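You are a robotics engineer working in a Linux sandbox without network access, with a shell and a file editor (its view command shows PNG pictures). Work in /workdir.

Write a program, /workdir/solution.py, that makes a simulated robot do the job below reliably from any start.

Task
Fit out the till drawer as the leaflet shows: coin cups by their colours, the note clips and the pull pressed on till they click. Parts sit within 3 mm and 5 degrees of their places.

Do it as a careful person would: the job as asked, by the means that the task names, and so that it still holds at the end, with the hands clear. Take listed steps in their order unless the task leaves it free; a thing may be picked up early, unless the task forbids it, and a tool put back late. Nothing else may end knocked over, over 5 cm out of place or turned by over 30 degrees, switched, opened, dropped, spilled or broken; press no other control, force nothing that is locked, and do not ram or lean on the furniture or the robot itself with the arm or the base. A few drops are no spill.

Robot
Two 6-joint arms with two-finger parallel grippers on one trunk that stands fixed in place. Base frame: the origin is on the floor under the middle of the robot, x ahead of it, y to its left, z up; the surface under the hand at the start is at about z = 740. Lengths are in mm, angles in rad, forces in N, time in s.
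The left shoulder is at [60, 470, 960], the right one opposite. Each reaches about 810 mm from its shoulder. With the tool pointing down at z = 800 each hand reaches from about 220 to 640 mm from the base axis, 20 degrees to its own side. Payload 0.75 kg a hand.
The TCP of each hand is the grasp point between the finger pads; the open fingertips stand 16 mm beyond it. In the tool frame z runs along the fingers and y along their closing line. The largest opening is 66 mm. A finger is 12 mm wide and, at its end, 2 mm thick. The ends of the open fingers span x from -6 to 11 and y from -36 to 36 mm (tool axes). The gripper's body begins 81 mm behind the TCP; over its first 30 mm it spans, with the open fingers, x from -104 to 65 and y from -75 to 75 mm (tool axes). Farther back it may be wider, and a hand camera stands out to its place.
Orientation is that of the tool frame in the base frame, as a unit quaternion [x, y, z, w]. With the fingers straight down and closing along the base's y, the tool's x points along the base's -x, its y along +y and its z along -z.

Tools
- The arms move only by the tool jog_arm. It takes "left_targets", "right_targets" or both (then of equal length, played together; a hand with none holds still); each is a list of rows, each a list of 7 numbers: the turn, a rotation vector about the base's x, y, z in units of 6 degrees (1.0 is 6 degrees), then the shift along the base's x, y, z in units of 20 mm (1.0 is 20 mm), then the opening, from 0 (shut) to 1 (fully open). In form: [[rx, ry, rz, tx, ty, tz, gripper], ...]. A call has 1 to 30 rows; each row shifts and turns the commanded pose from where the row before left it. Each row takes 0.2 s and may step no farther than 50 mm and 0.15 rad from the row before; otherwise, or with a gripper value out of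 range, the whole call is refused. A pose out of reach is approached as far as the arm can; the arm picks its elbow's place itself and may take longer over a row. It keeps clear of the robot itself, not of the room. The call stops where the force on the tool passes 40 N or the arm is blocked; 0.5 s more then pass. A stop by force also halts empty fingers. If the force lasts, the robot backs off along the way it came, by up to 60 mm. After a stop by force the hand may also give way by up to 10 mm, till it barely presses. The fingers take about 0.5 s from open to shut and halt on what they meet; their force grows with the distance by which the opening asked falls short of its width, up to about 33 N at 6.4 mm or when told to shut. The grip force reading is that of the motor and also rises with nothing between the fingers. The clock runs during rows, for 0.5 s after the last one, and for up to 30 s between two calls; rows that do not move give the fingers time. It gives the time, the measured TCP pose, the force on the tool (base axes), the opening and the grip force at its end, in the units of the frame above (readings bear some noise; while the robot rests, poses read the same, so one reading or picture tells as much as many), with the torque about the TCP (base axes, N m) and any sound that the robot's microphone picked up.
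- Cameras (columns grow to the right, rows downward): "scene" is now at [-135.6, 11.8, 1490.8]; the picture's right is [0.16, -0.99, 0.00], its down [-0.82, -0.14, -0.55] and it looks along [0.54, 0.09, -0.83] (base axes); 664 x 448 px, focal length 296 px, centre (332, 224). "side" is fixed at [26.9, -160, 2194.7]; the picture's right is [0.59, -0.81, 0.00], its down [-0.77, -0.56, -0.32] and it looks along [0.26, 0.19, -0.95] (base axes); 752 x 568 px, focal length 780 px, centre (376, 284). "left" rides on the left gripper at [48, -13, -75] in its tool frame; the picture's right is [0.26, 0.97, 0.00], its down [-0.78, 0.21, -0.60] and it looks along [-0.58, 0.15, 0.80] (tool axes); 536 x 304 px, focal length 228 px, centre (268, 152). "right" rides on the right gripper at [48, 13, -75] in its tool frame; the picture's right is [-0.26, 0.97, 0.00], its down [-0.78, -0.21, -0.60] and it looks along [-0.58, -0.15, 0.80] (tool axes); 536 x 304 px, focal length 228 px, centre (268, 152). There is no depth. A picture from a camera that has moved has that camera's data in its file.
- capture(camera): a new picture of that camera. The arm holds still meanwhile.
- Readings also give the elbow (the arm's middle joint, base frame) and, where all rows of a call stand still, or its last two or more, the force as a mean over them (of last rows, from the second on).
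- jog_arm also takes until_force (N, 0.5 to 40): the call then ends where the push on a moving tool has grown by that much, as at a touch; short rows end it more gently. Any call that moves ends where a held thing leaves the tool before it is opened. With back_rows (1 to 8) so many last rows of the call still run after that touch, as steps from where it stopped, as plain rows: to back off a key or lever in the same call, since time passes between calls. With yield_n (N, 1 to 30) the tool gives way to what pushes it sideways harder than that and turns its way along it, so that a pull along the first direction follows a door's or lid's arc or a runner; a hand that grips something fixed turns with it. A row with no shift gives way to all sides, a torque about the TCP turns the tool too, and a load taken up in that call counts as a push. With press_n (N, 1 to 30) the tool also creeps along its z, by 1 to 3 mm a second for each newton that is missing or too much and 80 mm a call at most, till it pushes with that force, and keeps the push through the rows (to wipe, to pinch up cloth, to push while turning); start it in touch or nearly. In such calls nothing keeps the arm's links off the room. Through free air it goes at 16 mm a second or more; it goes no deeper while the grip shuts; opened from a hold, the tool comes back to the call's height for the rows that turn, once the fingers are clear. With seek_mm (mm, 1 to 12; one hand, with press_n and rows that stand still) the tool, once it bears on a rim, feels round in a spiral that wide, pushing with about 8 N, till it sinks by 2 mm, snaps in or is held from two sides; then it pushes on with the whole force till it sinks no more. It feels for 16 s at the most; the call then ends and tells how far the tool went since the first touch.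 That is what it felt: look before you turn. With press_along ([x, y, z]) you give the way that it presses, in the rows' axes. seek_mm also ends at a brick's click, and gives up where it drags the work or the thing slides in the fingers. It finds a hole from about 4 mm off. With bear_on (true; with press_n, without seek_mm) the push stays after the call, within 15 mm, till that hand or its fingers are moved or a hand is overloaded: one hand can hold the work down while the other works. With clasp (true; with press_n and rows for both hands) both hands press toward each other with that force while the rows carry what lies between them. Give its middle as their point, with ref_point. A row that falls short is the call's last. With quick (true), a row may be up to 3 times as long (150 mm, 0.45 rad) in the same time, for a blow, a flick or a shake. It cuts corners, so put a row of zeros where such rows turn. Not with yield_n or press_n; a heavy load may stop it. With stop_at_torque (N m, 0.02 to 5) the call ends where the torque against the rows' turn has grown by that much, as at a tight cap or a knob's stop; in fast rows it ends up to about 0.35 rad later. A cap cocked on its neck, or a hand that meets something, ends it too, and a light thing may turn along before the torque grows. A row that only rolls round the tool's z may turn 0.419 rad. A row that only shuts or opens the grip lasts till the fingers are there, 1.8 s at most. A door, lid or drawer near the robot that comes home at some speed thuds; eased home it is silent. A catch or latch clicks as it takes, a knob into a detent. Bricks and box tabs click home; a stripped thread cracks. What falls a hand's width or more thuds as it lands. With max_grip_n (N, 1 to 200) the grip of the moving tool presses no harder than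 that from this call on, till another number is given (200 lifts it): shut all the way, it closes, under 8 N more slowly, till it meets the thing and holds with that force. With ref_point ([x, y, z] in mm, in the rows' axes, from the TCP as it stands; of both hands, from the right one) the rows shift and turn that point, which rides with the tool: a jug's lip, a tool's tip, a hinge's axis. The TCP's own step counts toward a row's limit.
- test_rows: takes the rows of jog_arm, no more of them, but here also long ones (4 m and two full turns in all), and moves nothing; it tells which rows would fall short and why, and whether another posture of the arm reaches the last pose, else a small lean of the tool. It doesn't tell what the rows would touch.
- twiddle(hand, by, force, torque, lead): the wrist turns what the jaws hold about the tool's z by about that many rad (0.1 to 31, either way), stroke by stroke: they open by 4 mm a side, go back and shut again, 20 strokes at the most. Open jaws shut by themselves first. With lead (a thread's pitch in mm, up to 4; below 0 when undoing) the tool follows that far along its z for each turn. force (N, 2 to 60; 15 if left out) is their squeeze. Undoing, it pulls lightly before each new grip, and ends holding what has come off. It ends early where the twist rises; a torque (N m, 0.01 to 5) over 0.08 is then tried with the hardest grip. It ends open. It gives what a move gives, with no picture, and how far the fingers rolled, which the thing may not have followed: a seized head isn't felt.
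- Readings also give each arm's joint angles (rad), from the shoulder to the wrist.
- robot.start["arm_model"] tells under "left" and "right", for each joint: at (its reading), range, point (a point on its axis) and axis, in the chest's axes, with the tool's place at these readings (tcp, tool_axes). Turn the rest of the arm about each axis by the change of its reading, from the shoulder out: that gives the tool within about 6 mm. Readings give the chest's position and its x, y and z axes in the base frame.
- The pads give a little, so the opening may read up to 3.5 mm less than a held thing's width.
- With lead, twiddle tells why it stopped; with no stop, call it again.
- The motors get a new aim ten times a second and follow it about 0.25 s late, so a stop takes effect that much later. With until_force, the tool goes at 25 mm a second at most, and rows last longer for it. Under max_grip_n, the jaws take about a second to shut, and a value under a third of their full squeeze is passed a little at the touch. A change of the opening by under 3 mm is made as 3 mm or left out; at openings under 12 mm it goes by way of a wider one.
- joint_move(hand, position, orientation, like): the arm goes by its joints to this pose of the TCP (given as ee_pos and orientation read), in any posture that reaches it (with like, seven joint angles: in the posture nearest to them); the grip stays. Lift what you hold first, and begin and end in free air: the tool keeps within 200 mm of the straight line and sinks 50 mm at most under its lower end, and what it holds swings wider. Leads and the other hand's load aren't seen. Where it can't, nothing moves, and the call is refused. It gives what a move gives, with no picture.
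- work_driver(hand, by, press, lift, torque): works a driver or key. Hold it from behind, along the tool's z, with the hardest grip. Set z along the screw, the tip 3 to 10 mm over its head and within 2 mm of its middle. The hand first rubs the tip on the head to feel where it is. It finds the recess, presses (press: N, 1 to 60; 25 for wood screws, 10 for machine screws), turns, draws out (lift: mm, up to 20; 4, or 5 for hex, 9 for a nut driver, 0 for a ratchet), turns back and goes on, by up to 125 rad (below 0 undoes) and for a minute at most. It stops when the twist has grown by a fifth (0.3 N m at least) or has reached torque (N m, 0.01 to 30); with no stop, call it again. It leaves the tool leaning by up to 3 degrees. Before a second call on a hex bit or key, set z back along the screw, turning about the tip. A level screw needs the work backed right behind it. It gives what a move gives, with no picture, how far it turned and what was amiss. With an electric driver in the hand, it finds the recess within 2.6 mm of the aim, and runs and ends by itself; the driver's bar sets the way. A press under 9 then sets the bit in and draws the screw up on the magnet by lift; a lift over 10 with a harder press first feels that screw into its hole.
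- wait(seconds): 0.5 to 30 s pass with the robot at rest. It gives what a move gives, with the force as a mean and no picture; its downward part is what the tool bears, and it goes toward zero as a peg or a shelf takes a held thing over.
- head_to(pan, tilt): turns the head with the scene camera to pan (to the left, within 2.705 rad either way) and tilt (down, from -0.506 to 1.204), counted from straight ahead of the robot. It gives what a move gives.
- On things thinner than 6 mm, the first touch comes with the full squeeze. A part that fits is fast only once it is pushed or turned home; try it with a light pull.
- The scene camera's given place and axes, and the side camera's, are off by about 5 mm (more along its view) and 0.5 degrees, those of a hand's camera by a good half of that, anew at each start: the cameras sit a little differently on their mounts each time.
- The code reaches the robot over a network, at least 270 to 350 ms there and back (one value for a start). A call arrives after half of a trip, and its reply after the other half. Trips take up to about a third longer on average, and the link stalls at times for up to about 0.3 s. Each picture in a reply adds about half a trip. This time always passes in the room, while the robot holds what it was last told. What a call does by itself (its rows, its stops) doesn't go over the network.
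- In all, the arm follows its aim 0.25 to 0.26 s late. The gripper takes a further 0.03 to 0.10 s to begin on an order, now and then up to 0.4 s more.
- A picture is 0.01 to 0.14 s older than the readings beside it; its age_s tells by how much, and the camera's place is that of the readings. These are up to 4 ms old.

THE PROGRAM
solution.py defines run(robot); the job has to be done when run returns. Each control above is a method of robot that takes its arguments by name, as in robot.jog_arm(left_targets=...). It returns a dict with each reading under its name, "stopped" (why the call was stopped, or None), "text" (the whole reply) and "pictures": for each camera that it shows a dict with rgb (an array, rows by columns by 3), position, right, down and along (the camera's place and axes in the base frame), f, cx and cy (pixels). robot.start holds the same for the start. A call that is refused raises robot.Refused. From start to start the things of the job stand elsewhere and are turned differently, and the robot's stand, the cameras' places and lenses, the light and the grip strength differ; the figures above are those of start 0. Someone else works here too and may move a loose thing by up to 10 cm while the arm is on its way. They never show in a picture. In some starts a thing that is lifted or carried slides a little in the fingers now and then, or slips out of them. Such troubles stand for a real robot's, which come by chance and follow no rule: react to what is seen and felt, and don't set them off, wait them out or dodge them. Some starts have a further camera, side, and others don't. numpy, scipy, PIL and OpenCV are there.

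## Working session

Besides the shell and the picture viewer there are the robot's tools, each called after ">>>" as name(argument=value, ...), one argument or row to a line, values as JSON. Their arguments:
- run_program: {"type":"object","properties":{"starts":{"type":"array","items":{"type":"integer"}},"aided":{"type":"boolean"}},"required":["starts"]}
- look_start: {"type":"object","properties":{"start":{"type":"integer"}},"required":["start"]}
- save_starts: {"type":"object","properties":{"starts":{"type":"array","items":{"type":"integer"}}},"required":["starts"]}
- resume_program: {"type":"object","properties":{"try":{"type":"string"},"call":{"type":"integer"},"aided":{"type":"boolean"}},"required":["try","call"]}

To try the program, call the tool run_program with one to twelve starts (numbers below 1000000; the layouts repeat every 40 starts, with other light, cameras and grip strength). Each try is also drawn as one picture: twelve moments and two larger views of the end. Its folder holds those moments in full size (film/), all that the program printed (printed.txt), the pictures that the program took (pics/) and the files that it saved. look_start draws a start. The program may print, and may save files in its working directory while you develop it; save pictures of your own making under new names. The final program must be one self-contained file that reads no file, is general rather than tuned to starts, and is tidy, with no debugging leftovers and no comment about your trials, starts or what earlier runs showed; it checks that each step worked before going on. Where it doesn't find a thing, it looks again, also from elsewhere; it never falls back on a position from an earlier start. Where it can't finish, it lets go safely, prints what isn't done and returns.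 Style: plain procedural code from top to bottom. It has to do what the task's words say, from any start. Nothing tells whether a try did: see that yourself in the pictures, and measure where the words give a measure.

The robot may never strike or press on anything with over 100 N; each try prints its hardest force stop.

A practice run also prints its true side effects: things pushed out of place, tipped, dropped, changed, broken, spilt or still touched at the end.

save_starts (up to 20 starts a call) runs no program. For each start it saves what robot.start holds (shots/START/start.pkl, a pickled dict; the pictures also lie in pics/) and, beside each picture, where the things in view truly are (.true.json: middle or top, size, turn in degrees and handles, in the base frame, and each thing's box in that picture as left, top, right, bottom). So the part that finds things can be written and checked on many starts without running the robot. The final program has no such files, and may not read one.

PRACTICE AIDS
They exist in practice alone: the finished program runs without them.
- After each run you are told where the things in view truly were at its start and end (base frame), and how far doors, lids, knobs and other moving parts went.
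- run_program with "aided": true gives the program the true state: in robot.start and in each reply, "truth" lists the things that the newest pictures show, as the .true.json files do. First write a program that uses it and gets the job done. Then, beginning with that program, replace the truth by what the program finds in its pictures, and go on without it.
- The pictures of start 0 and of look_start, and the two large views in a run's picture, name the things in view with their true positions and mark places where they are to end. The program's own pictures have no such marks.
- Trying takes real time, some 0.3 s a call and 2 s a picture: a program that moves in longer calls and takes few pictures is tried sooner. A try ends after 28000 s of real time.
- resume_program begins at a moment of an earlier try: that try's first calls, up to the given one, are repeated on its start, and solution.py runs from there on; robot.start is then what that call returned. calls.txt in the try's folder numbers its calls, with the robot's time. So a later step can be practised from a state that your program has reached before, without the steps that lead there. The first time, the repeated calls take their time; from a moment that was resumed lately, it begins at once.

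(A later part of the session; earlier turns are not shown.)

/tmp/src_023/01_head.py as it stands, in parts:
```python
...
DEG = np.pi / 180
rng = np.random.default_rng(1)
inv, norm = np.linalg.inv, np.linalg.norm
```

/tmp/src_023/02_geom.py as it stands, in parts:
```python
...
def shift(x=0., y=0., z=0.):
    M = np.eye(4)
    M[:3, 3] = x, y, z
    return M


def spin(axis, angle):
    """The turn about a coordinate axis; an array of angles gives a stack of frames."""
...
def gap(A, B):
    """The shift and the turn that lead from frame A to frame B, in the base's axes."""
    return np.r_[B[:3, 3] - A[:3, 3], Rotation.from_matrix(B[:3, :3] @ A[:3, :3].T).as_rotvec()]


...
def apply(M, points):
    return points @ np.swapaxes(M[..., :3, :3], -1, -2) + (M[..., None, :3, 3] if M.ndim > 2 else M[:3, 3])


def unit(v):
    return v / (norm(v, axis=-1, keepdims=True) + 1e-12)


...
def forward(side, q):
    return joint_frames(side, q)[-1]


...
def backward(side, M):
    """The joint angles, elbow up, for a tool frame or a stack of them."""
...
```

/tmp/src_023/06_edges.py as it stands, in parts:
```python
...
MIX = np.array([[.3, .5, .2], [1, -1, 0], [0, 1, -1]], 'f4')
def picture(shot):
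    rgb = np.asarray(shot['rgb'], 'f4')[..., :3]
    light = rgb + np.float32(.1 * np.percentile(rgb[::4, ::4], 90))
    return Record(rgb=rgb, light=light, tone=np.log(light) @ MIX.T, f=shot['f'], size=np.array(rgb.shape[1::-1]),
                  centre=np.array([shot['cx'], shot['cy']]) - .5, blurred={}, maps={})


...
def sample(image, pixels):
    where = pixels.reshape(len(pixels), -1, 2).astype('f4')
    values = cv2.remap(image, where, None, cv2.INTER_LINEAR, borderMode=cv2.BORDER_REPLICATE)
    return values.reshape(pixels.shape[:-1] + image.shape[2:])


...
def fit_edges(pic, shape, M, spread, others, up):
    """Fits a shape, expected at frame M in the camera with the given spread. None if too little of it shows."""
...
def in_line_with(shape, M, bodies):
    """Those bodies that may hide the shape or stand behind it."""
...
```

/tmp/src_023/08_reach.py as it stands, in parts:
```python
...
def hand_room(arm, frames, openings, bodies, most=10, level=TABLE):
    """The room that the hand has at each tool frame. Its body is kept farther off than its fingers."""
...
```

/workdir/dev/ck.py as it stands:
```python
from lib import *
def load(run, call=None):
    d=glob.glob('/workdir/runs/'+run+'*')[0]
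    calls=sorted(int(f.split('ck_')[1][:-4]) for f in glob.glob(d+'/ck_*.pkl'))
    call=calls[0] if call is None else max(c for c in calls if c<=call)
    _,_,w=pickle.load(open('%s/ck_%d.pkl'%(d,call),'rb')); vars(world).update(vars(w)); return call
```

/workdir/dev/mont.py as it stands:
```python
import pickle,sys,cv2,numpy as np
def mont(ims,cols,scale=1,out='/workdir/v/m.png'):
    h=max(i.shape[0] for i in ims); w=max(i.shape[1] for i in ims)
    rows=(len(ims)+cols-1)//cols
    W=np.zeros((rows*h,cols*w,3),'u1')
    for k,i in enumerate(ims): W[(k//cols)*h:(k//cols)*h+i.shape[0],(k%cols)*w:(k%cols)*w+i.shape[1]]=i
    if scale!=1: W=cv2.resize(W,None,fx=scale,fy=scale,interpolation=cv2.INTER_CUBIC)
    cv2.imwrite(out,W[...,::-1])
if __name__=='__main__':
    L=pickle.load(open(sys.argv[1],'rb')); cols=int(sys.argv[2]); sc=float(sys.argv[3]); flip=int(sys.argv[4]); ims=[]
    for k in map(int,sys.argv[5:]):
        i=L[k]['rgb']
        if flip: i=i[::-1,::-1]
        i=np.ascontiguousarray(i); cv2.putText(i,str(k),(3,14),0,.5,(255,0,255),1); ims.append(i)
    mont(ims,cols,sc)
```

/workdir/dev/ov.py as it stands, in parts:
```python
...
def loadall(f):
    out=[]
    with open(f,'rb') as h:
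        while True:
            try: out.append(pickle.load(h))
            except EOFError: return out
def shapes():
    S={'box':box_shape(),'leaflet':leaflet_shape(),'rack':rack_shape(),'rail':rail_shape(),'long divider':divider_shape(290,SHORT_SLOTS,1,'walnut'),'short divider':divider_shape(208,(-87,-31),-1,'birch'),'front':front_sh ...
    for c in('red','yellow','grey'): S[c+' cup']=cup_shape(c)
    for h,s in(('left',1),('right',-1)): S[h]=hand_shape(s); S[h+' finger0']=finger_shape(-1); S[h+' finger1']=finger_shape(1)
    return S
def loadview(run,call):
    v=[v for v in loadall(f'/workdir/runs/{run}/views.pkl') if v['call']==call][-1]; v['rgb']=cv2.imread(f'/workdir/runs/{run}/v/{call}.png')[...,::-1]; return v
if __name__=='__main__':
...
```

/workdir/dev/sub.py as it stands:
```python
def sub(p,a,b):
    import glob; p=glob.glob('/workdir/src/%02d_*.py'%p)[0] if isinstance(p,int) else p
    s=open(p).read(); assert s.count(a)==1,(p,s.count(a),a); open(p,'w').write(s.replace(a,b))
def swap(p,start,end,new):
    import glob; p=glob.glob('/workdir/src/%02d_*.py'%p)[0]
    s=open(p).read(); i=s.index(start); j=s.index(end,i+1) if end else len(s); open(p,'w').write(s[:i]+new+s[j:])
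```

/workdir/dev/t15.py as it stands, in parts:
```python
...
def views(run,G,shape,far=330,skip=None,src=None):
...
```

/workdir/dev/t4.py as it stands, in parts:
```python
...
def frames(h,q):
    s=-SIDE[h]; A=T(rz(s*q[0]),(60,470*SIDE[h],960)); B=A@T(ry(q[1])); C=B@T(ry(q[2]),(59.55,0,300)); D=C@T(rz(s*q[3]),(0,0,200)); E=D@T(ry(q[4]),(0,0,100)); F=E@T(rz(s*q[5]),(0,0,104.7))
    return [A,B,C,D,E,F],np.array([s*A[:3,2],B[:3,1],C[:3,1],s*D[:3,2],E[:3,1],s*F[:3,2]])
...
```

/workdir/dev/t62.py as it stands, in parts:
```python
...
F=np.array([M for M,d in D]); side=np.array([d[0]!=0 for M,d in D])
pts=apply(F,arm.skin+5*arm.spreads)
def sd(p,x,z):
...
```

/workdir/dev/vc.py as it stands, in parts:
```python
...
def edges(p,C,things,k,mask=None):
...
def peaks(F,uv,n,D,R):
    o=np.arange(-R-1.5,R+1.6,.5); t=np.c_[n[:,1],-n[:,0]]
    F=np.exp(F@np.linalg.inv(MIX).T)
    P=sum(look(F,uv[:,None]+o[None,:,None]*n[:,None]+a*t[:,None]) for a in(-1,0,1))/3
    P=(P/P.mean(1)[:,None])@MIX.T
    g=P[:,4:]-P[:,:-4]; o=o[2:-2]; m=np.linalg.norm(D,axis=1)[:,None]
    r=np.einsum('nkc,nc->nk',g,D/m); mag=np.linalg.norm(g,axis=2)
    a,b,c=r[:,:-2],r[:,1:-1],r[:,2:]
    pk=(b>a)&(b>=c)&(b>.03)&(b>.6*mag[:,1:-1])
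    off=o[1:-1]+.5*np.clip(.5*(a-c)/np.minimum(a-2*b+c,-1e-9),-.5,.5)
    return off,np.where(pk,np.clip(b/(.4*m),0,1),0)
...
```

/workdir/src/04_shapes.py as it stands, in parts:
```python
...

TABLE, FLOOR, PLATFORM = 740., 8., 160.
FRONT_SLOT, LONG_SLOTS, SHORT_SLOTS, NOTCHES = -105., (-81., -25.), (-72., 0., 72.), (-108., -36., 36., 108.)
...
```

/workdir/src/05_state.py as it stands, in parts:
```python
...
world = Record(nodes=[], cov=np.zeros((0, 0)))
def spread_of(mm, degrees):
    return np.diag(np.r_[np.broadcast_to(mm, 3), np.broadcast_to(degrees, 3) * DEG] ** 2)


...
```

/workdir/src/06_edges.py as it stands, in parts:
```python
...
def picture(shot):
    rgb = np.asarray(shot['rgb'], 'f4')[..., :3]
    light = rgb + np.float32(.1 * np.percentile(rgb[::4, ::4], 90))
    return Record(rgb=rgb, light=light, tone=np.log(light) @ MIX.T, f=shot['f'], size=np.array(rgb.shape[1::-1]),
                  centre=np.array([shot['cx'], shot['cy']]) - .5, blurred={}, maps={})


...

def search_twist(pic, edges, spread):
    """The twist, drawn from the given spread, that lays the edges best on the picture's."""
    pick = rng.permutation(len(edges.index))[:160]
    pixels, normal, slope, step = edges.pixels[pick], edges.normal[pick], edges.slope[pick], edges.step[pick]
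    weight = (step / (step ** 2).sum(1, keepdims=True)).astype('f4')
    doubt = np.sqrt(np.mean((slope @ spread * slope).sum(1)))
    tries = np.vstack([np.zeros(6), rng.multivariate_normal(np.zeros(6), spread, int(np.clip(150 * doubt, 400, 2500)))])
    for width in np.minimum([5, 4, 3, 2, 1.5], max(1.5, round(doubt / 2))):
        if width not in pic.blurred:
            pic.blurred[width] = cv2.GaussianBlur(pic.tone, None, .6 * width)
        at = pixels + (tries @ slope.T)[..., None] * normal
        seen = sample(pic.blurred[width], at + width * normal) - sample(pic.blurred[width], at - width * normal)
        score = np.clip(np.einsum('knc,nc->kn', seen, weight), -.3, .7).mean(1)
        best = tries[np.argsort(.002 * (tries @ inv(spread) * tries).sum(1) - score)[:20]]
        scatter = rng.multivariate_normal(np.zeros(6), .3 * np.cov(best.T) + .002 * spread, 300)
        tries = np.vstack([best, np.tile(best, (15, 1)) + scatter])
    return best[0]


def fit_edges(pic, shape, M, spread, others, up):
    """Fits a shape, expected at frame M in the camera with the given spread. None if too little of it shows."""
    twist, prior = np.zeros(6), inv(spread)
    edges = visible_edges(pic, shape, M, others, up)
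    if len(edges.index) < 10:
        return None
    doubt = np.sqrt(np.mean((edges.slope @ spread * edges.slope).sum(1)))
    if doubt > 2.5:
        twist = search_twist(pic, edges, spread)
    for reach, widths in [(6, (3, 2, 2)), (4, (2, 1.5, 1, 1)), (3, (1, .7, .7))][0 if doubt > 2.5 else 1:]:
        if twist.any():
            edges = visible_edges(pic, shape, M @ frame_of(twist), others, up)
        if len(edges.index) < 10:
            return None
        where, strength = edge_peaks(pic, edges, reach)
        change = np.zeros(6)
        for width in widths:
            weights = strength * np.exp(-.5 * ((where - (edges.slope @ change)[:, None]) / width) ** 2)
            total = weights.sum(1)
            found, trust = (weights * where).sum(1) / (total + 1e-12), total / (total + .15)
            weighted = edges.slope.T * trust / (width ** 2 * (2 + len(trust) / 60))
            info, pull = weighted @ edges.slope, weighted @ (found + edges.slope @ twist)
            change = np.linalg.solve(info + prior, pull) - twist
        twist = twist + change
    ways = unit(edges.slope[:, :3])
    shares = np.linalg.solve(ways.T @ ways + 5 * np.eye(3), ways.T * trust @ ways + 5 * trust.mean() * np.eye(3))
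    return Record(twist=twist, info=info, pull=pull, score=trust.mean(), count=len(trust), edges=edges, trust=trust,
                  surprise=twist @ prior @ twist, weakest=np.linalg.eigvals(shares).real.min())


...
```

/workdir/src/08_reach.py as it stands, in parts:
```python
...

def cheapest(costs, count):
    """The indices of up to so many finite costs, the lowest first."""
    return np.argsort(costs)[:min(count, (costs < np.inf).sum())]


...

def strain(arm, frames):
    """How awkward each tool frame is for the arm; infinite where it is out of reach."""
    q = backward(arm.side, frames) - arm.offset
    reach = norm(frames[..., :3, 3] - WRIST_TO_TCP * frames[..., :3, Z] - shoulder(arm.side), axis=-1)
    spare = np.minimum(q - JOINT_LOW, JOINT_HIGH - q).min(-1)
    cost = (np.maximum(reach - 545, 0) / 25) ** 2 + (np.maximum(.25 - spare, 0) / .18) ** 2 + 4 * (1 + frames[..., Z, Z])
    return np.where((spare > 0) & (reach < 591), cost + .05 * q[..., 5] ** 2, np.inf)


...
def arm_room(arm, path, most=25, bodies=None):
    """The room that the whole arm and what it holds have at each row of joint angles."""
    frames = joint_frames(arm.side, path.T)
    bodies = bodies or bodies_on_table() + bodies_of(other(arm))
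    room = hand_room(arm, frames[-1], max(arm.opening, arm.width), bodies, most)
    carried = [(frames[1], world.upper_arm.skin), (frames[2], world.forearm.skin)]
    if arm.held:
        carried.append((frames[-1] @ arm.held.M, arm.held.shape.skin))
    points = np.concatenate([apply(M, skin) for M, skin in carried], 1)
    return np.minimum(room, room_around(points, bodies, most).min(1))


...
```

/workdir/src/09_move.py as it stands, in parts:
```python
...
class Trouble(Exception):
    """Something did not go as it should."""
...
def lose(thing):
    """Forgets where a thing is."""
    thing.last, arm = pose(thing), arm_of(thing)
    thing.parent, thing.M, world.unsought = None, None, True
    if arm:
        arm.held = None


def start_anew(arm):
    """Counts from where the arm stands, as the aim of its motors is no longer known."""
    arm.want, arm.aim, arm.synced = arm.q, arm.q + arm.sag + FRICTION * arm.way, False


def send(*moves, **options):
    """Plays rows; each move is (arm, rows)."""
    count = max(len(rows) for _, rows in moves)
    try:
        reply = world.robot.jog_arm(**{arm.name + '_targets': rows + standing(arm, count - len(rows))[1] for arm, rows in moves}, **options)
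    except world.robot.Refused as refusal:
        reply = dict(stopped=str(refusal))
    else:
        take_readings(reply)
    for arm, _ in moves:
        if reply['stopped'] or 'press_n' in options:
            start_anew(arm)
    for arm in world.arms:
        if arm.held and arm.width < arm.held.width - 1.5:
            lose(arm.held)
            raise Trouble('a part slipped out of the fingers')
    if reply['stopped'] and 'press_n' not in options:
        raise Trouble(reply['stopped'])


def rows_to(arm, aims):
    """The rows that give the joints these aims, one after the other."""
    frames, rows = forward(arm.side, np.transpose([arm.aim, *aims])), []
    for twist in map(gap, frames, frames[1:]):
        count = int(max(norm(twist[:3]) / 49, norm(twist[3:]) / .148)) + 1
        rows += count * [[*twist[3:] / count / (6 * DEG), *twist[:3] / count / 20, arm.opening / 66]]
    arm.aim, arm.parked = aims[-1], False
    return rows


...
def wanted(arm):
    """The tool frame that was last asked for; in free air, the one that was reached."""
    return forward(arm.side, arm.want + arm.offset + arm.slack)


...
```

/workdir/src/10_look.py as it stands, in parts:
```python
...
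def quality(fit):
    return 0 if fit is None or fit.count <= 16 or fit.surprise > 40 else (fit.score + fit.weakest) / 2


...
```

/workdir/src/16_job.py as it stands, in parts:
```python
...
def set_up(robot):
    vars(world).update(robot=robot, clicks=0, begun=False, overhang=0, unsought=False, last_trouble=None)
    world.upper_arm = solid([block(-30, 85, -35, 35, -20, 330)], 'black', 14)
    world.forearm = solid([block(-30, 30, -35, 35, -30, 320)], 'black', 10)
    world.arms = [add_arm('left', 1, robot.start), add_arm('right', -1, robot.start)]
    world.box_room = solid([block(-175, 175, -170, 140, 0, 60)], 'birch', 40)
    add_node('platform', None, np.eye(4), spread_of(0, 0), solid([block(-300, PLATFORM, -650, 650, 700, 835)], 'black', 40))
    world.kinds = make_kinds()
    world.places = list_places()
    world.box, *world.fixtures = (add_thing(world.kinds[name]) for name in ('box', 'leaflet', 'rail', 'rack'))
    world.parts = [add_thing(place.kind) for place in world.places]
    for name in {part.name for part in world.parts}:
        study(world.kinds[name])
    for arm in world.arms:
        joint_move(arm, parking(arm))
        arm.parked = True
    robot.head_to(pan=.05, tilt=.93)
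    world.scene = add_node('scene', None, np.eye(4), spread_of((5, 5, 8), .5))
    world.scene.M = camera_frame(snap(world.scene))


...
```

```bash
cd /workdir/dev && sed -i 's/arm.skin+5\*arm.spreads/arm.skin+33*arm.spreads/' t62.py && python3 t62.py | sed -n '1,/----/p'
```

```text
387
160 835 [-4.5  1.   4.  13.6 18.  20.5 24.3] [-10.5  -0.   10.8  19.6  22.3]
150 835 [-4.5  1.1  4.9 20.5 26.8 30.3 34.1] [-10.5   0.2  16.7  29.3  32.3]
160 845 [-14.5  -8.9  -5.2   8.2  15.   19.6  22.5] [-20.5  -9.9   4.8  18.1  22.3]
170 835 [-4.5  0.   3.7  5.7  9.1 10.9 14.8] [-10.5  -1.    4.8  10.   12.8]
160 825 [ 5.5 10.2 14.  17.9 21.2 23.3 26.5] [-0.5  9.1 16.3 22.3 24.8]
150 845 [-14.5  -8.9  -4.4  15.7  23.4  29.2  32.3] [-20.5  -9.   11.6  27.8  32.3]
140 845 [-11.8  -8.   -1.   23.6  32.6  39.   42.3] [-17.8  -8.4  19.5  37.3  42.3]
150 855 [-21.8 -18.  -11.   11.9  20.8  28.2  32.3] [-27.8 -18.4   7.9  26.5  32.3]
165 860 [-29.5 -23.9 -19.4  -1.6   6.3  13.7  17.3] [-35.5 -24.   -4.9  11.4  17.3]
[335. -58. 810.] True 24.3 [-106.   -4. -118.] [ 0.52  0.53 -0.67] [ 0.85 -0.22  0.48]
[237.  14. 777.] True 23.5 [-25.  23. -55.] [ 0.  0. -1.] [ 0.8 -0.6  0. ]
[ 207. -102.  800.] True 22.8 [ 8.  3. 12.] [-0.34  0.61 -0.72] [-0.87 -0.49 -0.01]
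[219. -83. 762.] True 22.3 [ 8. -3. 12.] [-0.54  0.57 -0.62] [-0.01  0.74  0.68]
[ 204. -199.  827.] True 22.1 [ 8.  0. 16.] [-0.52 -0.19 -0.83] [-0.82 -0.14  0.55]
[219. -97. 774.] True 21.7 [ 26. -23. -47.] [-0.39  0.37 -0.84] [-0.58  0.61  0.54]
[ 219. -146.  844.] True 21.5 [ 8. -3. 12.] [-0.28  0.44 -0.85] [-0.41  0.75  0.52]
[ 240. -102.  776.] True 21.5 [-25.  23. -55.] [-0.  0. -1.] [ 0.66 -0.75 -0.  ]
[ 198. -133.  854.] True 21.4 [ 8. -0. 16.] [-0.47  0.55 -0.7 ] [-0.88 -0.22  0.42]
[ 243. -137.  789.] True 21.4 [ 29. -23. -52.] [ 0.  0. -1.] [-0.34  0.94  0.  ]
[ 225. -153.  785.] True 21.3 [-25.  23. -55.] [-0.   -0.03 -1.  ] [ 0.92 -0.39  0.01]
[196.  12. 782.] True 21.2 [ 8.  0. 16.] [-0.37  0.11 -0.92] [-0.93 -0.1   0.36]
[ 242. -148.  791.] True 20.9 [ 19.  25. -40.] [ 0.  0. -1.] [-0.26 -0.97 -0.  ]
[ 199. -218.  842.] True 20.9 [10. -7.  2.] [-0. -0. -1.] [-0.98  0.21  0.  ]
[ 227. -250.  793.] False -4.5 [-92. -23. -88.] [ 0.17 -0.48 -0.86] [ 0.92 -0.23  0.31]
[229.  28. 830.] False -1.8 [-92.  23. -88.] [ 0.63  0.2  -0.75] [ 0.77 -0.11  0.62]
[ 101. -181.  850.] False -1.0 [-2. -0. 16.] [-0.  0. -1.] [-0.07 -1.   -0.  ]
[160. -48. 850.] False -1.0 [-2.  0. 16.] [-0. -0. -1.] [ 0.33 -0.94 -0.  ]
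[ 132. -228.  850.] False -1.0 [-2.  0. 16.] [-0. -0. -1.] [ 0.23 -0.97  0.  ]
[ 155. -188.  850.] False -1.0 [-2.  0. 16.] [-0.  0. -1.] [ 0.02 -1.   -0.  ]
----
```

```bash
cd /workdir/dev && cat lib.py | head -40; cat sub.py; grep -n "COLOURS" -A4 ../src/03_solid.py | head -12; nproc
```

```text
"""loads src/*.py into this namespace, plus drawing helpers"""
import os; os.environ['OMP_NUM_THREADS']=os.environ['OPENBLAS_NUM_THREADS']='1'
import glob,pickle,time,sys
for _f in sorted(glob.glob('/workdir/src/[0-9]*.py')): exec(compile(open(_f).read(),_f,'exec'))
np.set_printoptions(precision=2,suppress=True,linewidth=170)
from mont import mont
def overlay(pic,bodies,show=None,scale=2,gamma=.7,up=np.array([0,0,-1.])):
    im=cv2.resize((np.clip(pic.rgb/np.percentile(pic.rgb,98),0,1)**gamma*255).astype('u1'),None,fx=scale,fy=scale,interpolation=cv2.INTER_CUBIC)
    sc=stage(pic,bodies,up)
    for k,(s,M) in enumerate(bodies):
        if show is not None and k not in show: continue
        P=apply(M,s.points); ok=P[:,2]>15; uv=project(pic,P); ok&=(uv>0).all(1)&(uv<pic.size).all(1)
        if not ok.any(): continue
        P=P[ok]; tn=s.tangents[ok]@M[:3,:3].T; v=trace(pic,sc,uv[ok])[0]>P[:,2]-.3
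        for a,b in zip(project(pic,(P-.45*tn)[v]),project(pic,(P+.45*tn)[v])):
            cv2.line(im,tuple((((a+.5)*scale-.5)*16).astype(int).tolist()),tuple((((b+.5)*scale-.5)*16).astype(int).tolist()),(255,0,255),1,cv2.LINE_AA,4)
    return im
def campose(p):
    M=shift(*p['position']); M[:3,:3]=Rotation.from_matrix(np.array([p['right'],p['down'],p['along']]).T).as_matrix(); return M
def mount0(s):
    r=np.array([.256*s,.9667,0]); a=np.array([-.577,.1528*s,.8022]); M=shift(48,-13.3*s,-74.2); M[:3,:3]=Rotation.from_matrix(np.array([r,np.cross(a,r),a]).T).as_matrix(); return M
def shapefit(build,b,free,colour,groups,iters=5,step=2.5,wide=2.,lim=2.):
    """groups: list of dict(views=[dict(pic,M (camera<-group frame),arg,others)], G (group frame->shape, refined), S prior cov)"""
    b=dict(b)
    for it in range(iters):
        cache={}; H=np.eye(len(free))*.02; g=np.zeros(len(free)); sc=[]; keep=[]
        for gr in groups:
            gr.setdefault('t',np.zeros(6)); A=inv(gr['S']); ga=-A@gr['t']; B=np.zeros((6,len(free)))
            for v in gr['views']:
                arg=v.get('arg')
                if arg not in cache:
                    mk=lambda b:build(b) if arg is None else build(b,arg)
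                    P0=mk(b); S=solid(P0,colour,step); rows=edge_samples(P0,step)
                    pts=lambda P:np.array([P[k][i]+(P[k][j]-P[k][i])*t for k,i,j,t in rows])
                    base=pts(P0); from scipy.spatial import cKDTree; ix=cKDTree(base).query(S.points)[1]
                    cache[arg]=S,np.stack([(pts(mk({**b,k:b[k]+.01}))-base)[ix]/.01 for k in free],2)
                S,dP=cache[arg]; M=v['M']@gr['G']@frame_of(gr['t']); v['body']=(S,M); up=v.get('up',np.array([0,0,-1.]))
                if 'own' in v:
                    f=fit_edges(v['pic'],S,M,v['own'],v.get('others',[]),up)
                    if f is None: continue
def sub(p,a,b):
    import glob; p=glob.glob('/workdir/src/%02d_*.py'%p)[0] if isinstance(p,int) else p
    s=open(p).read(); assert s.count(a)==1,(p,s.count(a),a); open(p,'w').write(s.replace(a,b))
def swap(p,start,end,new):
    import glob; p=glob.glob('/workdir/src/%02d_*.py'%p)[0]
    s=open(p).read(); i=s.index(start); j=s.index(end,i+1) if end else len(s); open(p,'w').write(s[:i]+new+s[j:])
3:COLOURS = dict(table=(110, 135, 165), birch=(235, 205, 150), walnut=(120, 80, 55), oak=(215, 160, 95),
4-               green=(140, 170, 115), red=(200, 70, 55), yellow=(215, 175, 50), grey=(150, 152, 160),
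5-               black=(60, 58, 62), brass=(190, 150, 50), white=(240, 240, 240), hole=(80, 55, 30))
6-MOST_CORNERS, MOST_FACES = 16, 12
7-
--
104:                  tint=(.35 + .65 * np.array(light))[..., None] * np.array([COLOURS[c] for c in colours])[:, None])
2
```

```bash
cd /workdir/dev && cat > t63.py <<'E'
import ov, lib
from ov import *
old=lib.edge_peaks
def mk(w,lum):
  def edge_peaks(pic, edges, reach):
    offsets = np.arange(-reach - 1.5, reach + 1.6, .5)
    line = edges.pixels[:, None] + offsets[:, None] * edges.normal[:, None]
    profile = sum(sample(pic.light, line + a * edges.normal[:, None, ::-1] * [1, -1]) for a in (-1, 0, 1))
    def peaks(profile, expected):
        step = profile[:, 4:] - profile[:, :-4]
        match = np.einsum('nkc,nc->nk', step, unit(expected))
        a, b, c = match[:, :-2], match[:, 1:-1], match[:, 2:]
        peak = (b > a) & (b >= c) & (b > .03) & (b > .6 * norm(step[:, 1:-1], axis=2))
        where = offsets[3:-3] + .5 * np.clip(.5 * (a - c) / np.minimum(a - 2 * b + c, -1e-9), -.5, .5)
        return where, peak * np.clip(b / (.4 * norm(expected, axis=1, keepdims=True)), 0, 1)
    w1,s1=peaks((profile / profile.mean(1, keepdims=True)) @ MIX.T, edges.step)
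    L=np.array([lum,1,1])
    w2,s2=peaks(np.log(profile) @ MIX.T*L, edges.step*[1e-6,1,1])
    s2=s2*(s2>.6)*(norm(edges.step[:,1:],axis=1,keepdims=True)>.25)*(cv2.dilate(s1,np.ones((1,7)))<.2)*w
    return np.where(s1>0,w1,w2),np.maximum(s1,s2)
  return edge_peaks
V=[old,mk(.7,.25),mk(.7,.5)]
S=shapes(); R={}
for run in sys.argv[1:]:
    vs={v['call']:v for v in loadall(f'/workdir/runs/{run}/views.pkl')}
    for c in list(vs)[::5]:
        v=vs[c]
        if v['cam']=='scene': continue
        v['rgb']=cv2.imread(f'/workdir/runs/{run}/v/{c}.png')[...,::-1]; pic=picture(v); view=inv(v['C'])
        B=[(n,S[n],view@M) for n,M in v['bodies'] if n in S and n!=v['cam']]
        for n,s,M in B:
            if 'finger' in n or n in('left','right') or norm(apply(M,s.middle))>260: continue
            O=in_line_with(s,M,[(b[1],b[2]) for b in B if b[2] is not M]); row=[]
            Mw=view@shift(*unit(np.r_[rng.normal(size=2),0])*25)@v['C']@M
            for f in V:
                lib.edge_peaks=f; fit=fit_edges(pic,s,M,spread_of(1,.5),O,view[:3,2])
                if fit is None or fit.count<40: break
                row.append(np.r_[quality(fit),quality(fit_edges(pic,s,Mw,spread_of(2,1),O,view[:3,2])),fit.twist[:3]])
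            if len(row)==len(V): R.setdefault(n,[]).append(row)
for n,r in R.items():
    r=np.array(r); print('%-14s'%n,len(r),'mean',r[:,:,0].mean(0),'p5',np.percentile(r[:,:,0],5,axis=0),'wrong p95',np.percentile(r[:,:,1],95,axis=0),'shift',norm(r[:,1,2:]-r[:,0,2:],axis=1).mean().round(2))
E
time python3 t63.py 040_start102 040_start101 040_start100
```

```text
box            96 mean [0.57 0.61 0.61] p5 [0.35 0.36 0.36] wrong p95 [0.35 0.42 0.36] shift 0.15
rack           18 mean [0.48 0.61 0.6 ] p5 [0.22 0.43 0.39] wrong p95 [0.35 0.39 0.41] shift 0.33
pull           46 mean [0.55 0.58 0.58] p5 [0.4  0.45 0.45] wrong p95 [0.3  0.35 0.31] shift 0.1
long divider   136 mean [0.58 0.59 0.59] p5 [0.3 0.3 0.3] wrong p95 [0.5  0.52 0.52] shift 0.04
short divider  105 mean [0.59 0.62 0.62] p5 [0.32 0.32 0.32] wrong p95 [0.52 0.61 0.61] shift 0.04
front          42 mean [0.58 0.61 0.61] p5 [0.38 0.44 0.42] wrong p95 [0.5  0.54 0.54] shift 0.11
grey cup       60 mean [0.63 0.66 0.64] p5 [0.44 0.44 0.44] wrong p95 [0.43 0.47 0.45] shift 0.05
red cup        80 mean [0.64 0.66 0.66] p5 [0.38 0.38 0.38] wrong p95 [0.44 0.45 0.44] shift 0.08
yellow cup     126 mean [0.59 0.6  0.6 ] p5 [0.36 0.38 0.38] wrong p95 [0.42 0.44 0.44] shift 0.14
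note clip      76 mean [0.68 0.69 0.69] p5 [0.5  0.54 0.53] wrong p95 [0.37 0.38 0.38] shift 0.07
rail           7 mean [0.63 0.75 0.72] p5 [0.53 0.72 0.67] wrong p95 [0.25 0.28 0.26] shift 0.13
real	0m55.101s
user	0m54.483s
sys	0m0.237s
```

```bash
cd /workdir/dev && sed -n '1,/^S=shapes/p' t63.py > t64.py && cat >> t64.py <<'E'
run='040_start102'
for c in (254,256,335,337,363,365):
    v=loadview(run,c); pic=picture(v); view=inv(v['C'])
    B=[(n,S[n],view@M) for n,M in v['bodies'] if n in S and n!=v['cam'] and n!='short divider']
    for t in v['truth']:
        if t['name']=='short divider' and t['centre'][1]<-300:
            out=[]
            for f in V:
                lib.edge_peaks=f
                out.append(max(quality(fit_edges(pic,S['short divider'],view@shift(*t['centre'])@spin(Z,(t['yaw']+k)*DEG),spread_of(3,1),[(b[1],b[2]) for b in B],view[:3,2])) for k in (0,180,0,180)))
            print(c,t['centre'],np.array(out),(v['rgb'].min(2)>245).mean().round(2))
E
python3 t64.py
```

```text
254 [397.0, -346.0, 757.0] [0.48 0.64 0.63] 0.15
254 [396.0, -384.0, 757.0] [0.69 0.77 0.77] 0.15
256 [397.0, -346.0, 757.0] [0.51 0.61 0.61] 0.24
256 [396.0, -384.0, 757.0] [0.35 0.48 0.47] 0.24
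335 [396.0, -384.0, 757.0] [0.36 0.5  0.48] 0.37
337 [396.0, -384.0, 757.0] [0.31 0.34 0.34] 0.22
363 [396.0, -384.0, 757.0] [0.65 0.65 0.65] 0.1
365 [396.0, -384.0, 757.0] [0.53 0.58 0.58] 0.23
```

```bash
cd /workdir/dev && cp -r ../src /tmp/src_040 && cat > p1.py <<'E'
from sub import *
swap(6,'def edge_peaks','def search_twist','''def peaks_along(profile, offsets, expected):
    """Where each row of tones has a step like the expected one, and how strong it is."""
    step = profile[:, 4:] - profile[:, :-4]
    match = np.einsum('nkc,nc->nk', step, unit(expected))
    a, b, c = match[:, :-2], match[:, 1:-1], match[:, 2:]
    peak = (b > a) & (b >= c) & (b > .03) & (b > .6 * norm(step[:, 1:-1], axis=2))
    where = offsets[3:-3] + .5 * np.clip(.5 * (a - c) / np.minimum(a - 2 * b + c, -1e-9), -.5, .5)
    return where, peak * np.clip(b / (.4 * norm(expected, axis=1, keepdims=True)), 0, 1)


def edge_peaks(pic, edges, reach):
    """The picture's steps across each edge. Where light and shade spoil a step, that of the hue alone will do."""
    offsets = np.arange(-reach - 1.5, reach + 1.6, .5)
    line = edges.pixels[:, None] + offsets[:, None] * edges.normal[:, None]
    light = sum(sample(pic.light, line + a * edges.normal[:, None, ::-1] * [1, -1]) for a in (-1, 0, 1))
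    where, strength = peaks_along((light / light.mean(1, keepdims=True)) @ MIX.T, offsets, edges.step)
    hue_where, hue = peaks_along(np.log(light) @ MIX.T * [.5, 1, 1], offsets, edges.step * [1e-6, 1, 1])
    by_hue = (hue > .6) & (norm(edges.step[:, 1:], axis=1, keepdims=True) > .25) & (cv2.dilate(strength, np.ones((1, 7))) < .2)
    return np.where(by_hue, hue_where, where), np.where(by_hue, .7 * hue, strength)


''')
sub(6,"""centre=np.array([shot['cx'], shot['cy']]) - .5, blurred={}, maps={})""","""centre=np.array([shot['cx'], shot['cy']]) - .5, blurred={}, maps={},
                  burnt_out=cv2.erode((rgb.min(2) > 230).astype('f4'), np.ones((3, 3))))""")
sub(6,"""    ways = unit(edges.slope[:, :3])
""","""    ways, trust = unit(edges.slope[:, :3]), np.maximum(trust, .4 * sample(pic.burnt_out, edges.pixels))
""")
# platform
sub(8,'''def strain(arm, frames):
    """How awkward each tool frame is for the arm; infinite where it is out of reach."""
    q = backward(arm.side, frames) - arm.offset
''','''def platform_room(arm, q):
    """The robot keeps a hand, which it takes to be wide open, off its platform. The room that is left at these readings."""
    points = apply(forward(arm.side, np.moveaxis(q, -1, 0)), HAND_CORNERS)
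    return np.maximum(points[..., X] - PLATFORM - 18, points[..., Z] - PLATFORM_TOP).min(-1)


def strain(arm, frames):
    """How awkward each tool frame is for the arm; infinite where it is out of reach."""
    q = backward(arm.side, frames) - arm.offset
''')
sub(8,"""    return np.where((spare > 0) & (reach < 591), cost + .05 * q[..., 5] ** 2, np.inf)""",
"""    able, room = (spare > 0) & (reach < 591), np.zeros(reach.shape)
    room[able] = platform_room(arm, q[able])
    return np.where(room > 4, cost + .05 * q[..., 5] ** 2 + (np.maximum(16 - room, 0) / 7) ** 2, np.inf)""")
sub(8,"""def cheapest(""","""HAND_CORNERS = np.array([(x, s * y, z) for s in (-1, 1) for xs, y, z in [
    ((-3, 8), 36, 16), ((-10, 14), 43, -8), ((-20, 20), 53, -35), ((-27, 29), 55, -56), ((-24, 24), 75, -81),
    ((-92, 65), 25, -80), ((-106, 30), 28, -118), ((-30, 30), 32, -215)] for x in xs])


def cheapest(""")
sub(8,"""    room = hand_room(arm, frames[-1], max(arm.opening, arm.width), bodies, most)
""","""    room = hand_room(arm, frames[-1], max(arm.opening, arm.width), bodies, most)
    room = np.minimum(room, 2 * platform_room(arm, path - arm.offset) - 6)
""")
sub(4,"TABLE, FLOOR, PLATFORM = 740., 8., 160.","TABLE, FLOOR, PLATFORM, PLATFORM_TOP = 740., 8., 160., 835.")
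sub(16,"700, 835)","700, PLATFORM_TOP)")
swap(9,"    for arm, _ in moves:\n        if reply['stopped']","def rows_to",'''    short = 'out of reach' in reply.get('text', '')
    far_off = short and any(norm(gap(arm.M, wanted(arm))[:3]) > 15 for arm, _ in moves)
    for arm, _ in moves:
        if reply['stopped'] or short or 'press_n' in options:
            start_anew(arm)
    for arm in world.arms:
        if arm.held and arm.width < arm.held.width - 1.5:
            lose(arm.held)
            raise Trouble('a part slipped out of the fingers')
    if (reply['stopped'] or far_off) and 'press_n' not in options:
        raise Trouble(reply['stopped'] or 'a hand cannot reach that far')


''')
E
python3 p1.py; cat ../src/02_geom.py | sed -n '1,87p' | grep -n "def \|return" | head -40; grep -n "def joint_frames" -A16 ../src/02_geom.py
```

```text
10:def shift(x=0., y=0., z=0.):
13:    return M
16:def spin(axis, angle):
23:    return M
26:def frame_of(twist):
29:    return M
32:def twist_of(M):
33:    return np.r_[M[:3, 3], Rotation.from_matrix(M[:3, :3]).as_rotvec()]
36:def gap(A, B):
38:    return np.r_[B[:3, 3] - A[:3, 3], Rotation.from_matrix(B[:3, :3] @ A[:3, :3].T).as_rotvec()]
41:def adjoint(M):
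43:    return np.block([[R, np.cross(M[:3, 3], R.T).T], [np.zeros((3, 3)), R]])
46:def apply(M, points):
47:    return points @ np.swapaxes(M[..., :3, :3], -1, -2) + (M[..., None, :3, 3] if M.ndim > 2 else M[:3, 3])
50:def unit(v):
51:    return v / (norm(v, axis=-1, keepdims=True) + 1e-12)
54:def shoulder(side):
55:    return np.array([60., 470. * side, 960.])
58:def joint_frames(side, q):
63:    return frames[1:] + [frames[-1] @ shift(z=WRIST_TO_TCP)]
66:def forward(side, q):
67:    return joint_frames(side, q)[-1]
70:def joint_twists(side, q, about=(0, 0, 0)):
74:    return np.vstack([np.cross([M[:3, 3] - about for M in frames[:6]], axes).T, axes.T])
77:def backward(side, M):
86:    return np.stack([-side * heading, lift, bend + crank, -side * np.arctan2(W[..., 1, 2], W[..., 0, 2]),
58:def joint_frames(side, q):
59-    """The frames after each of the six joints, and the tool's."""
60-    frames = [shift(*shoulder(side))]
61-    for (offset, axis), angle in zip(LINKS, q):
62-        frames.append(frames[-1] @ shift(*offset) @ spin(axis, -side * angle if axis == Z else angle))
63-    return frames[1:] + [frames[-1] @ shift(z=WRIST_TO_TCP)]
64-
65-
66-def forward(side, q):
67-    return joint_frames(side, q)[-1]
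68-
69-
70-def joint_twists(side, q, about=(0, 0, 0)):
71-    """The 6 x 6 matrix that takes small joint motions to the tool's twist about a point."""
72-    frames = joint_frames(side, q)
73-    axes = np.array([M[:3, axis] * (-side if axis == Z else 1) for M, (_, axis) in zip(frames, LINKS)])
74-    return np.vstack([np.cross([M[:3, 3] - about for M in frames[:6]], axes).T, axes.T])
```

```bash
cd /workdir/dev && python3 - <<'E'
from sub import *
sub(8,"np.moveaxis(q, -1, 0)","q.T")
E
sed -n '1,/^F=/p' t62.py > t65.py; cat >> t65.py <<'E'
r=platform_room(arm,backward(-1,F)); print(np.percentile(r,[0,5,25,50,75,95,100]).round(1))
p=apply(F,HAND_CORNERS); k=np.maximum(p[...,0]-178,p[...,2]-835).argmin(1)
for i in np.argsort(-r)[:8].tolist()+np.argsort(r)[:8].tolist(): print(F[i][:3,3].round(),side[i],r[i].round(1),HAND_CORNERS[k[i]],F[i][:3,2].round(2),F[i][:3,0].round(2))
s=arm.skin+33*arm.spreads
for z in range(16,-90,-12): m=abs(s[:,2]-z)<3; print(z,s[m].min(0)[:2].round(),s[m].max(0)[:2].round())
print(strain(arm,F[:0]), strain(arm,F[:3]))
E
python3 t65.py
```

```text
387
[-12.4  -1.6   1.1   3.    4.3   8.3  12.1]
[232.  36. 767.] True 12.1 [ 65 -25 -80] [ 0.  0. -1.] [-0.99 -0.15 -0.  ]
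[ 234. -107.  818.] True 11.7 [ 14 -43  -8] [ 0.11 -0.02 -0.99] [-0.54  0.84 -0.08]
[ 235. -220.  817.] True 11.3 [ 14 -43  -8] [ 0.08 -0.09 -0.99] [-0.34  0.93 -0.11]
[232. -65. 813.] True 10.6 [14 43 -8] [ 0.  0. -1.] [-0.03 -1.   -0.  ]
[232.  -7. 815.] True 10.2 [14 43 -8] [-0. -0. -1.] [-0.06 -1.    0.  ]
[ 221. -163.  814.] True 10.0 [-10  43  -8] [-0. -0. -1.] [ 0.82 -0.58 -0.  ]
[245. -82. 852.] True 10.0 [ 29  55 -56] [ 0.68 -0.27 -0.68] [-0.68 -0.59 -0.44]
[ 220. -132.  773.] False 9.8 [ 29 -55 -56] [ 0.05 -0.15 -0.99] [-1.    0.   -0.05]
[ 266. -182.  786.] True -12.4 [ 65 -25 -80] [ 0.51 -0.33 -0.8 ] [-0.78  0.21 -0.59]
[ 227. -250.  793.] False -12.1 [-92 -25 -80] [ 0.17 -0.48 -0.86] [ 0.92 -0.23  0.31]
[229.  28. 830.] False -8.2 [-92  25 -80] [ 0.63  0.2  -0.75] [ 0.77 -0.11  0.62]
[ 273. -153.  828.] True -6.1 [-106   28 -118] [ 0.41 -0.62 -0.67] [ 0.26 -0.62  0.74]
[ 213. -157.  749.] False -6.0 [-92 -25 -80] [-0.  0. -1.] [ 0.99 -0.13 -0.  ]
[ 197. -215.  779.] True -5.9 [  8 -36  16] [-0.49  0.59 -0.64] [-0.82 -0.07  0.57]
[ 202. -243.  754.] True -4.7 [  8 -36  16] [-0.54  0.11 -0.84] [-0.75  0.4   0.53]
[ 305. -205.  759.] True -4.5 [-106   28 -118] [ 0.43 -0.18 -0.88] [ 0.58 -0.7   0.42]
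16 [ -3. -33.] [ 8. 33.]
4 [ -7. -40.] [11. 40.]
-8 [-12. -46.] [13. 45.]
-20 [-16. -50.] [15. 50.]
-32 [-20. -56.] [18. 56.]
-44 [-24. -56.] [24. 56.]
-56 [-25. -56.] [27. 56.]
-68 [-19. -58.] [19. 58.]
-80 [-24. -75.] [24. 75.]
[] [ inf 1.76  inf]
```

```bash
cd /workdir/dev && python3 - <<'E'
from sub import *
sub(8,"""    ((-3, 8), 36, 16), ((-10, 14), 43, -8), ((-20, 20), 53, -35), ((-27, 29), 55, -56), ((-24, 24), 75, -81),
    ((-92, 65), 25, -80), ((-106, 30), 28, -118), ((-30, 30), 32, -215)] for x in xs])""",
"""    ((-3, 8), 34, 16), ((-12, 13), 46, -5), ((-16, 16), 52, -18), ((-22, 22), 58, -32), ((-26, 65), 22, -71),
    ((-24, 24), 75, -81), ((-92,), 23, -88), ((-106,), 23, -118), ((-30, 30), 32, -215)] for x in xs])""")
sub(8,"PLATFORM - 18","PLATFORM - 20")
E
python3 t65.py | head -6
```

```text
387
[-8.8 -3.8 -0.9  0.9  3.5  5.  12.1]
[245. -82. 852.] True 12.1 [ 22  58 -32] [ 0.68 -0.27 -0.68] [-0.68 -0.59 -0.44]
[ 258. -211.  803.] True 9.8 [ 22  58 -32] [ 0.33  0.02 -0.94] [-0.49 -0.85 -0.19]
[319. -58. 817.] True 8.5 [-106   23 -118] [ 0.51 -0.38 -0.77] [ 0.69 -0.36  0.63]
[ 248. -203.  762.] True 8.0 [ 24 -75 -81] [-0. -0. -1.] [-0.58  0.81 -0.  ]
```

```bash
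cd /workdir/dev && sed -n '/^def solid/,$p' ../src/03_solid.py; sed -n '1,30p' ../src/04_shapes.py
```

```text
def solid(pieces, colour, step=2.5, holes=()):
    """A shape: its pieces, points on its real edges, and the shade of its faces. Holes are drawn as dark patches."""
    colours = [colour] * len(pieces) + ['hole'] * len(holes)
    pieces = [*pieces, *holes]
    corners = np.array([np.resize(c, (MOST_CORNERS, 3)) for c in pieces])
    planes = np.array([np.resize(faces(c), (MOST_FACES, 4)) for c in pieces])
    rows = edge_samples(pieces, step)
    a, b = (np.array([pieces[row[0]][row[n]] for row in rows]) for n in (1, 2))
    points, tangents = a + (b - a) * np.array([row[3:] for row in rows]), unit(b - a)
    u = unit(np.cross(tangents, [.3, .5, .81]))
    ring = np.array([np.cos(t) * u + np.sin(t) * np.cross(tangents, u) for t in np.arange(.7, 360, 10) * DEG])
    inside = np.array([distance(planes, points + .05 * way) < 0 for way in ring])
    real = (np.abs(inside.sum(0) - 18) > 1) & (inside.sum(0) < 35)
    light = [np.resize([openness(planes, c, face) for face in faces(c)], MOST_FACES) for c in pieces]
    middles = np.array([pieces[row[0]].mean(0) for row in rows])
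    inner = points + rng.uniform(.15, .8, (len(rows), 1)) * (middles - points)
    low, high = corners.min((0, 1)), corners.max((0, 1))
    return Record(corners=corners, planes=planes, points=points[real], tangents=tangents[real], colour=colour,
                  outward=-unit((ring * inside[..., None]).sum(0))[real], inner=inner[real], low=low, high=high,
                  middle=(low + high) / 2, radius=norm(high - low) / 2, skin=skin(pieces, 2.4 * step),
                  tint=(.35 + .65 * np.array(light))[..., None] * np.array([COLOURS[c] for c in colours])[:, None])
# ---------------------------------------------------------------- the shapes of the things and of the robot

TABLE, FLOOR, PLATFORM, PLATFORM_TOP = 740., 8., 160., 835.
FRONT_SLOT, LONG_SLOTS, SHORT_SLOTS, NOTCHES = -105., (-81., -25.), (-72., 0., 72.), (-108., -36., 36., 108.)
RIM = np.array([(-152., -116, 0), (152, -116, 0), (152, 116, 0), (-152, 116, 0)])


def post(a, b, low, high, ease_a, ease_b):
    """The outline of what stands between two slots, with a bevel on each side that is eased."""
    return [(a, low), (b, low), *([(b, high - 1.8), (b - 1.3, high)] if ease_b else [(b, high)]),
            *([(a + 1.3, high), (a, high - 1.8)] if ease_a else [(a, high)])]


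def box_shape():
    """Origin under the middle, x along the long dividers, y toward the back wall."""
    pieces = [block(-152, 152, -116, 116, 0, 7.7)]
    for s in (-1, 1):
        pieces.append(block(s * 146.4, s * 152, -116, 116, 7.7, 54))
        for n, (a, b) in enumerate(spans(-116, 116, [(FRONT_SLOT, 12.5)] + [(y, 6.4) for y in LONG_SLOTS])):
            pieces.append(prism(post(a, b, 7.7, 54, n > 0, n < 3), X, s * 141, s * 146.4))
    notches, slots = [(x, 21.2) for x in NOTCHES], [(x, 6.4) for x in SHORT_SLOTS]
    pieces.append(block(-141, 141, 111.5, 116, 7.7, 36))
    pieces += [block(a, b, 111.5, 116, 36, 42) for a, b in spans(-141, 141, notches)]
    pieces += [block(a, b, 106, 111.5, 7.7, 36) for a, b in spans(-141, 141, slots)]
    pieces += [prism(post(a, b, 36, 42, n in (2, 4, 6), n in (1, 3, 5)), Y, 106, 111.5)
               for n, (a, b) in enumerate(spans(-141, 141, notches + slots))]
    return solid(pieces, 'birch', 3)


def divider_shape(length, notches, side, colour):
```

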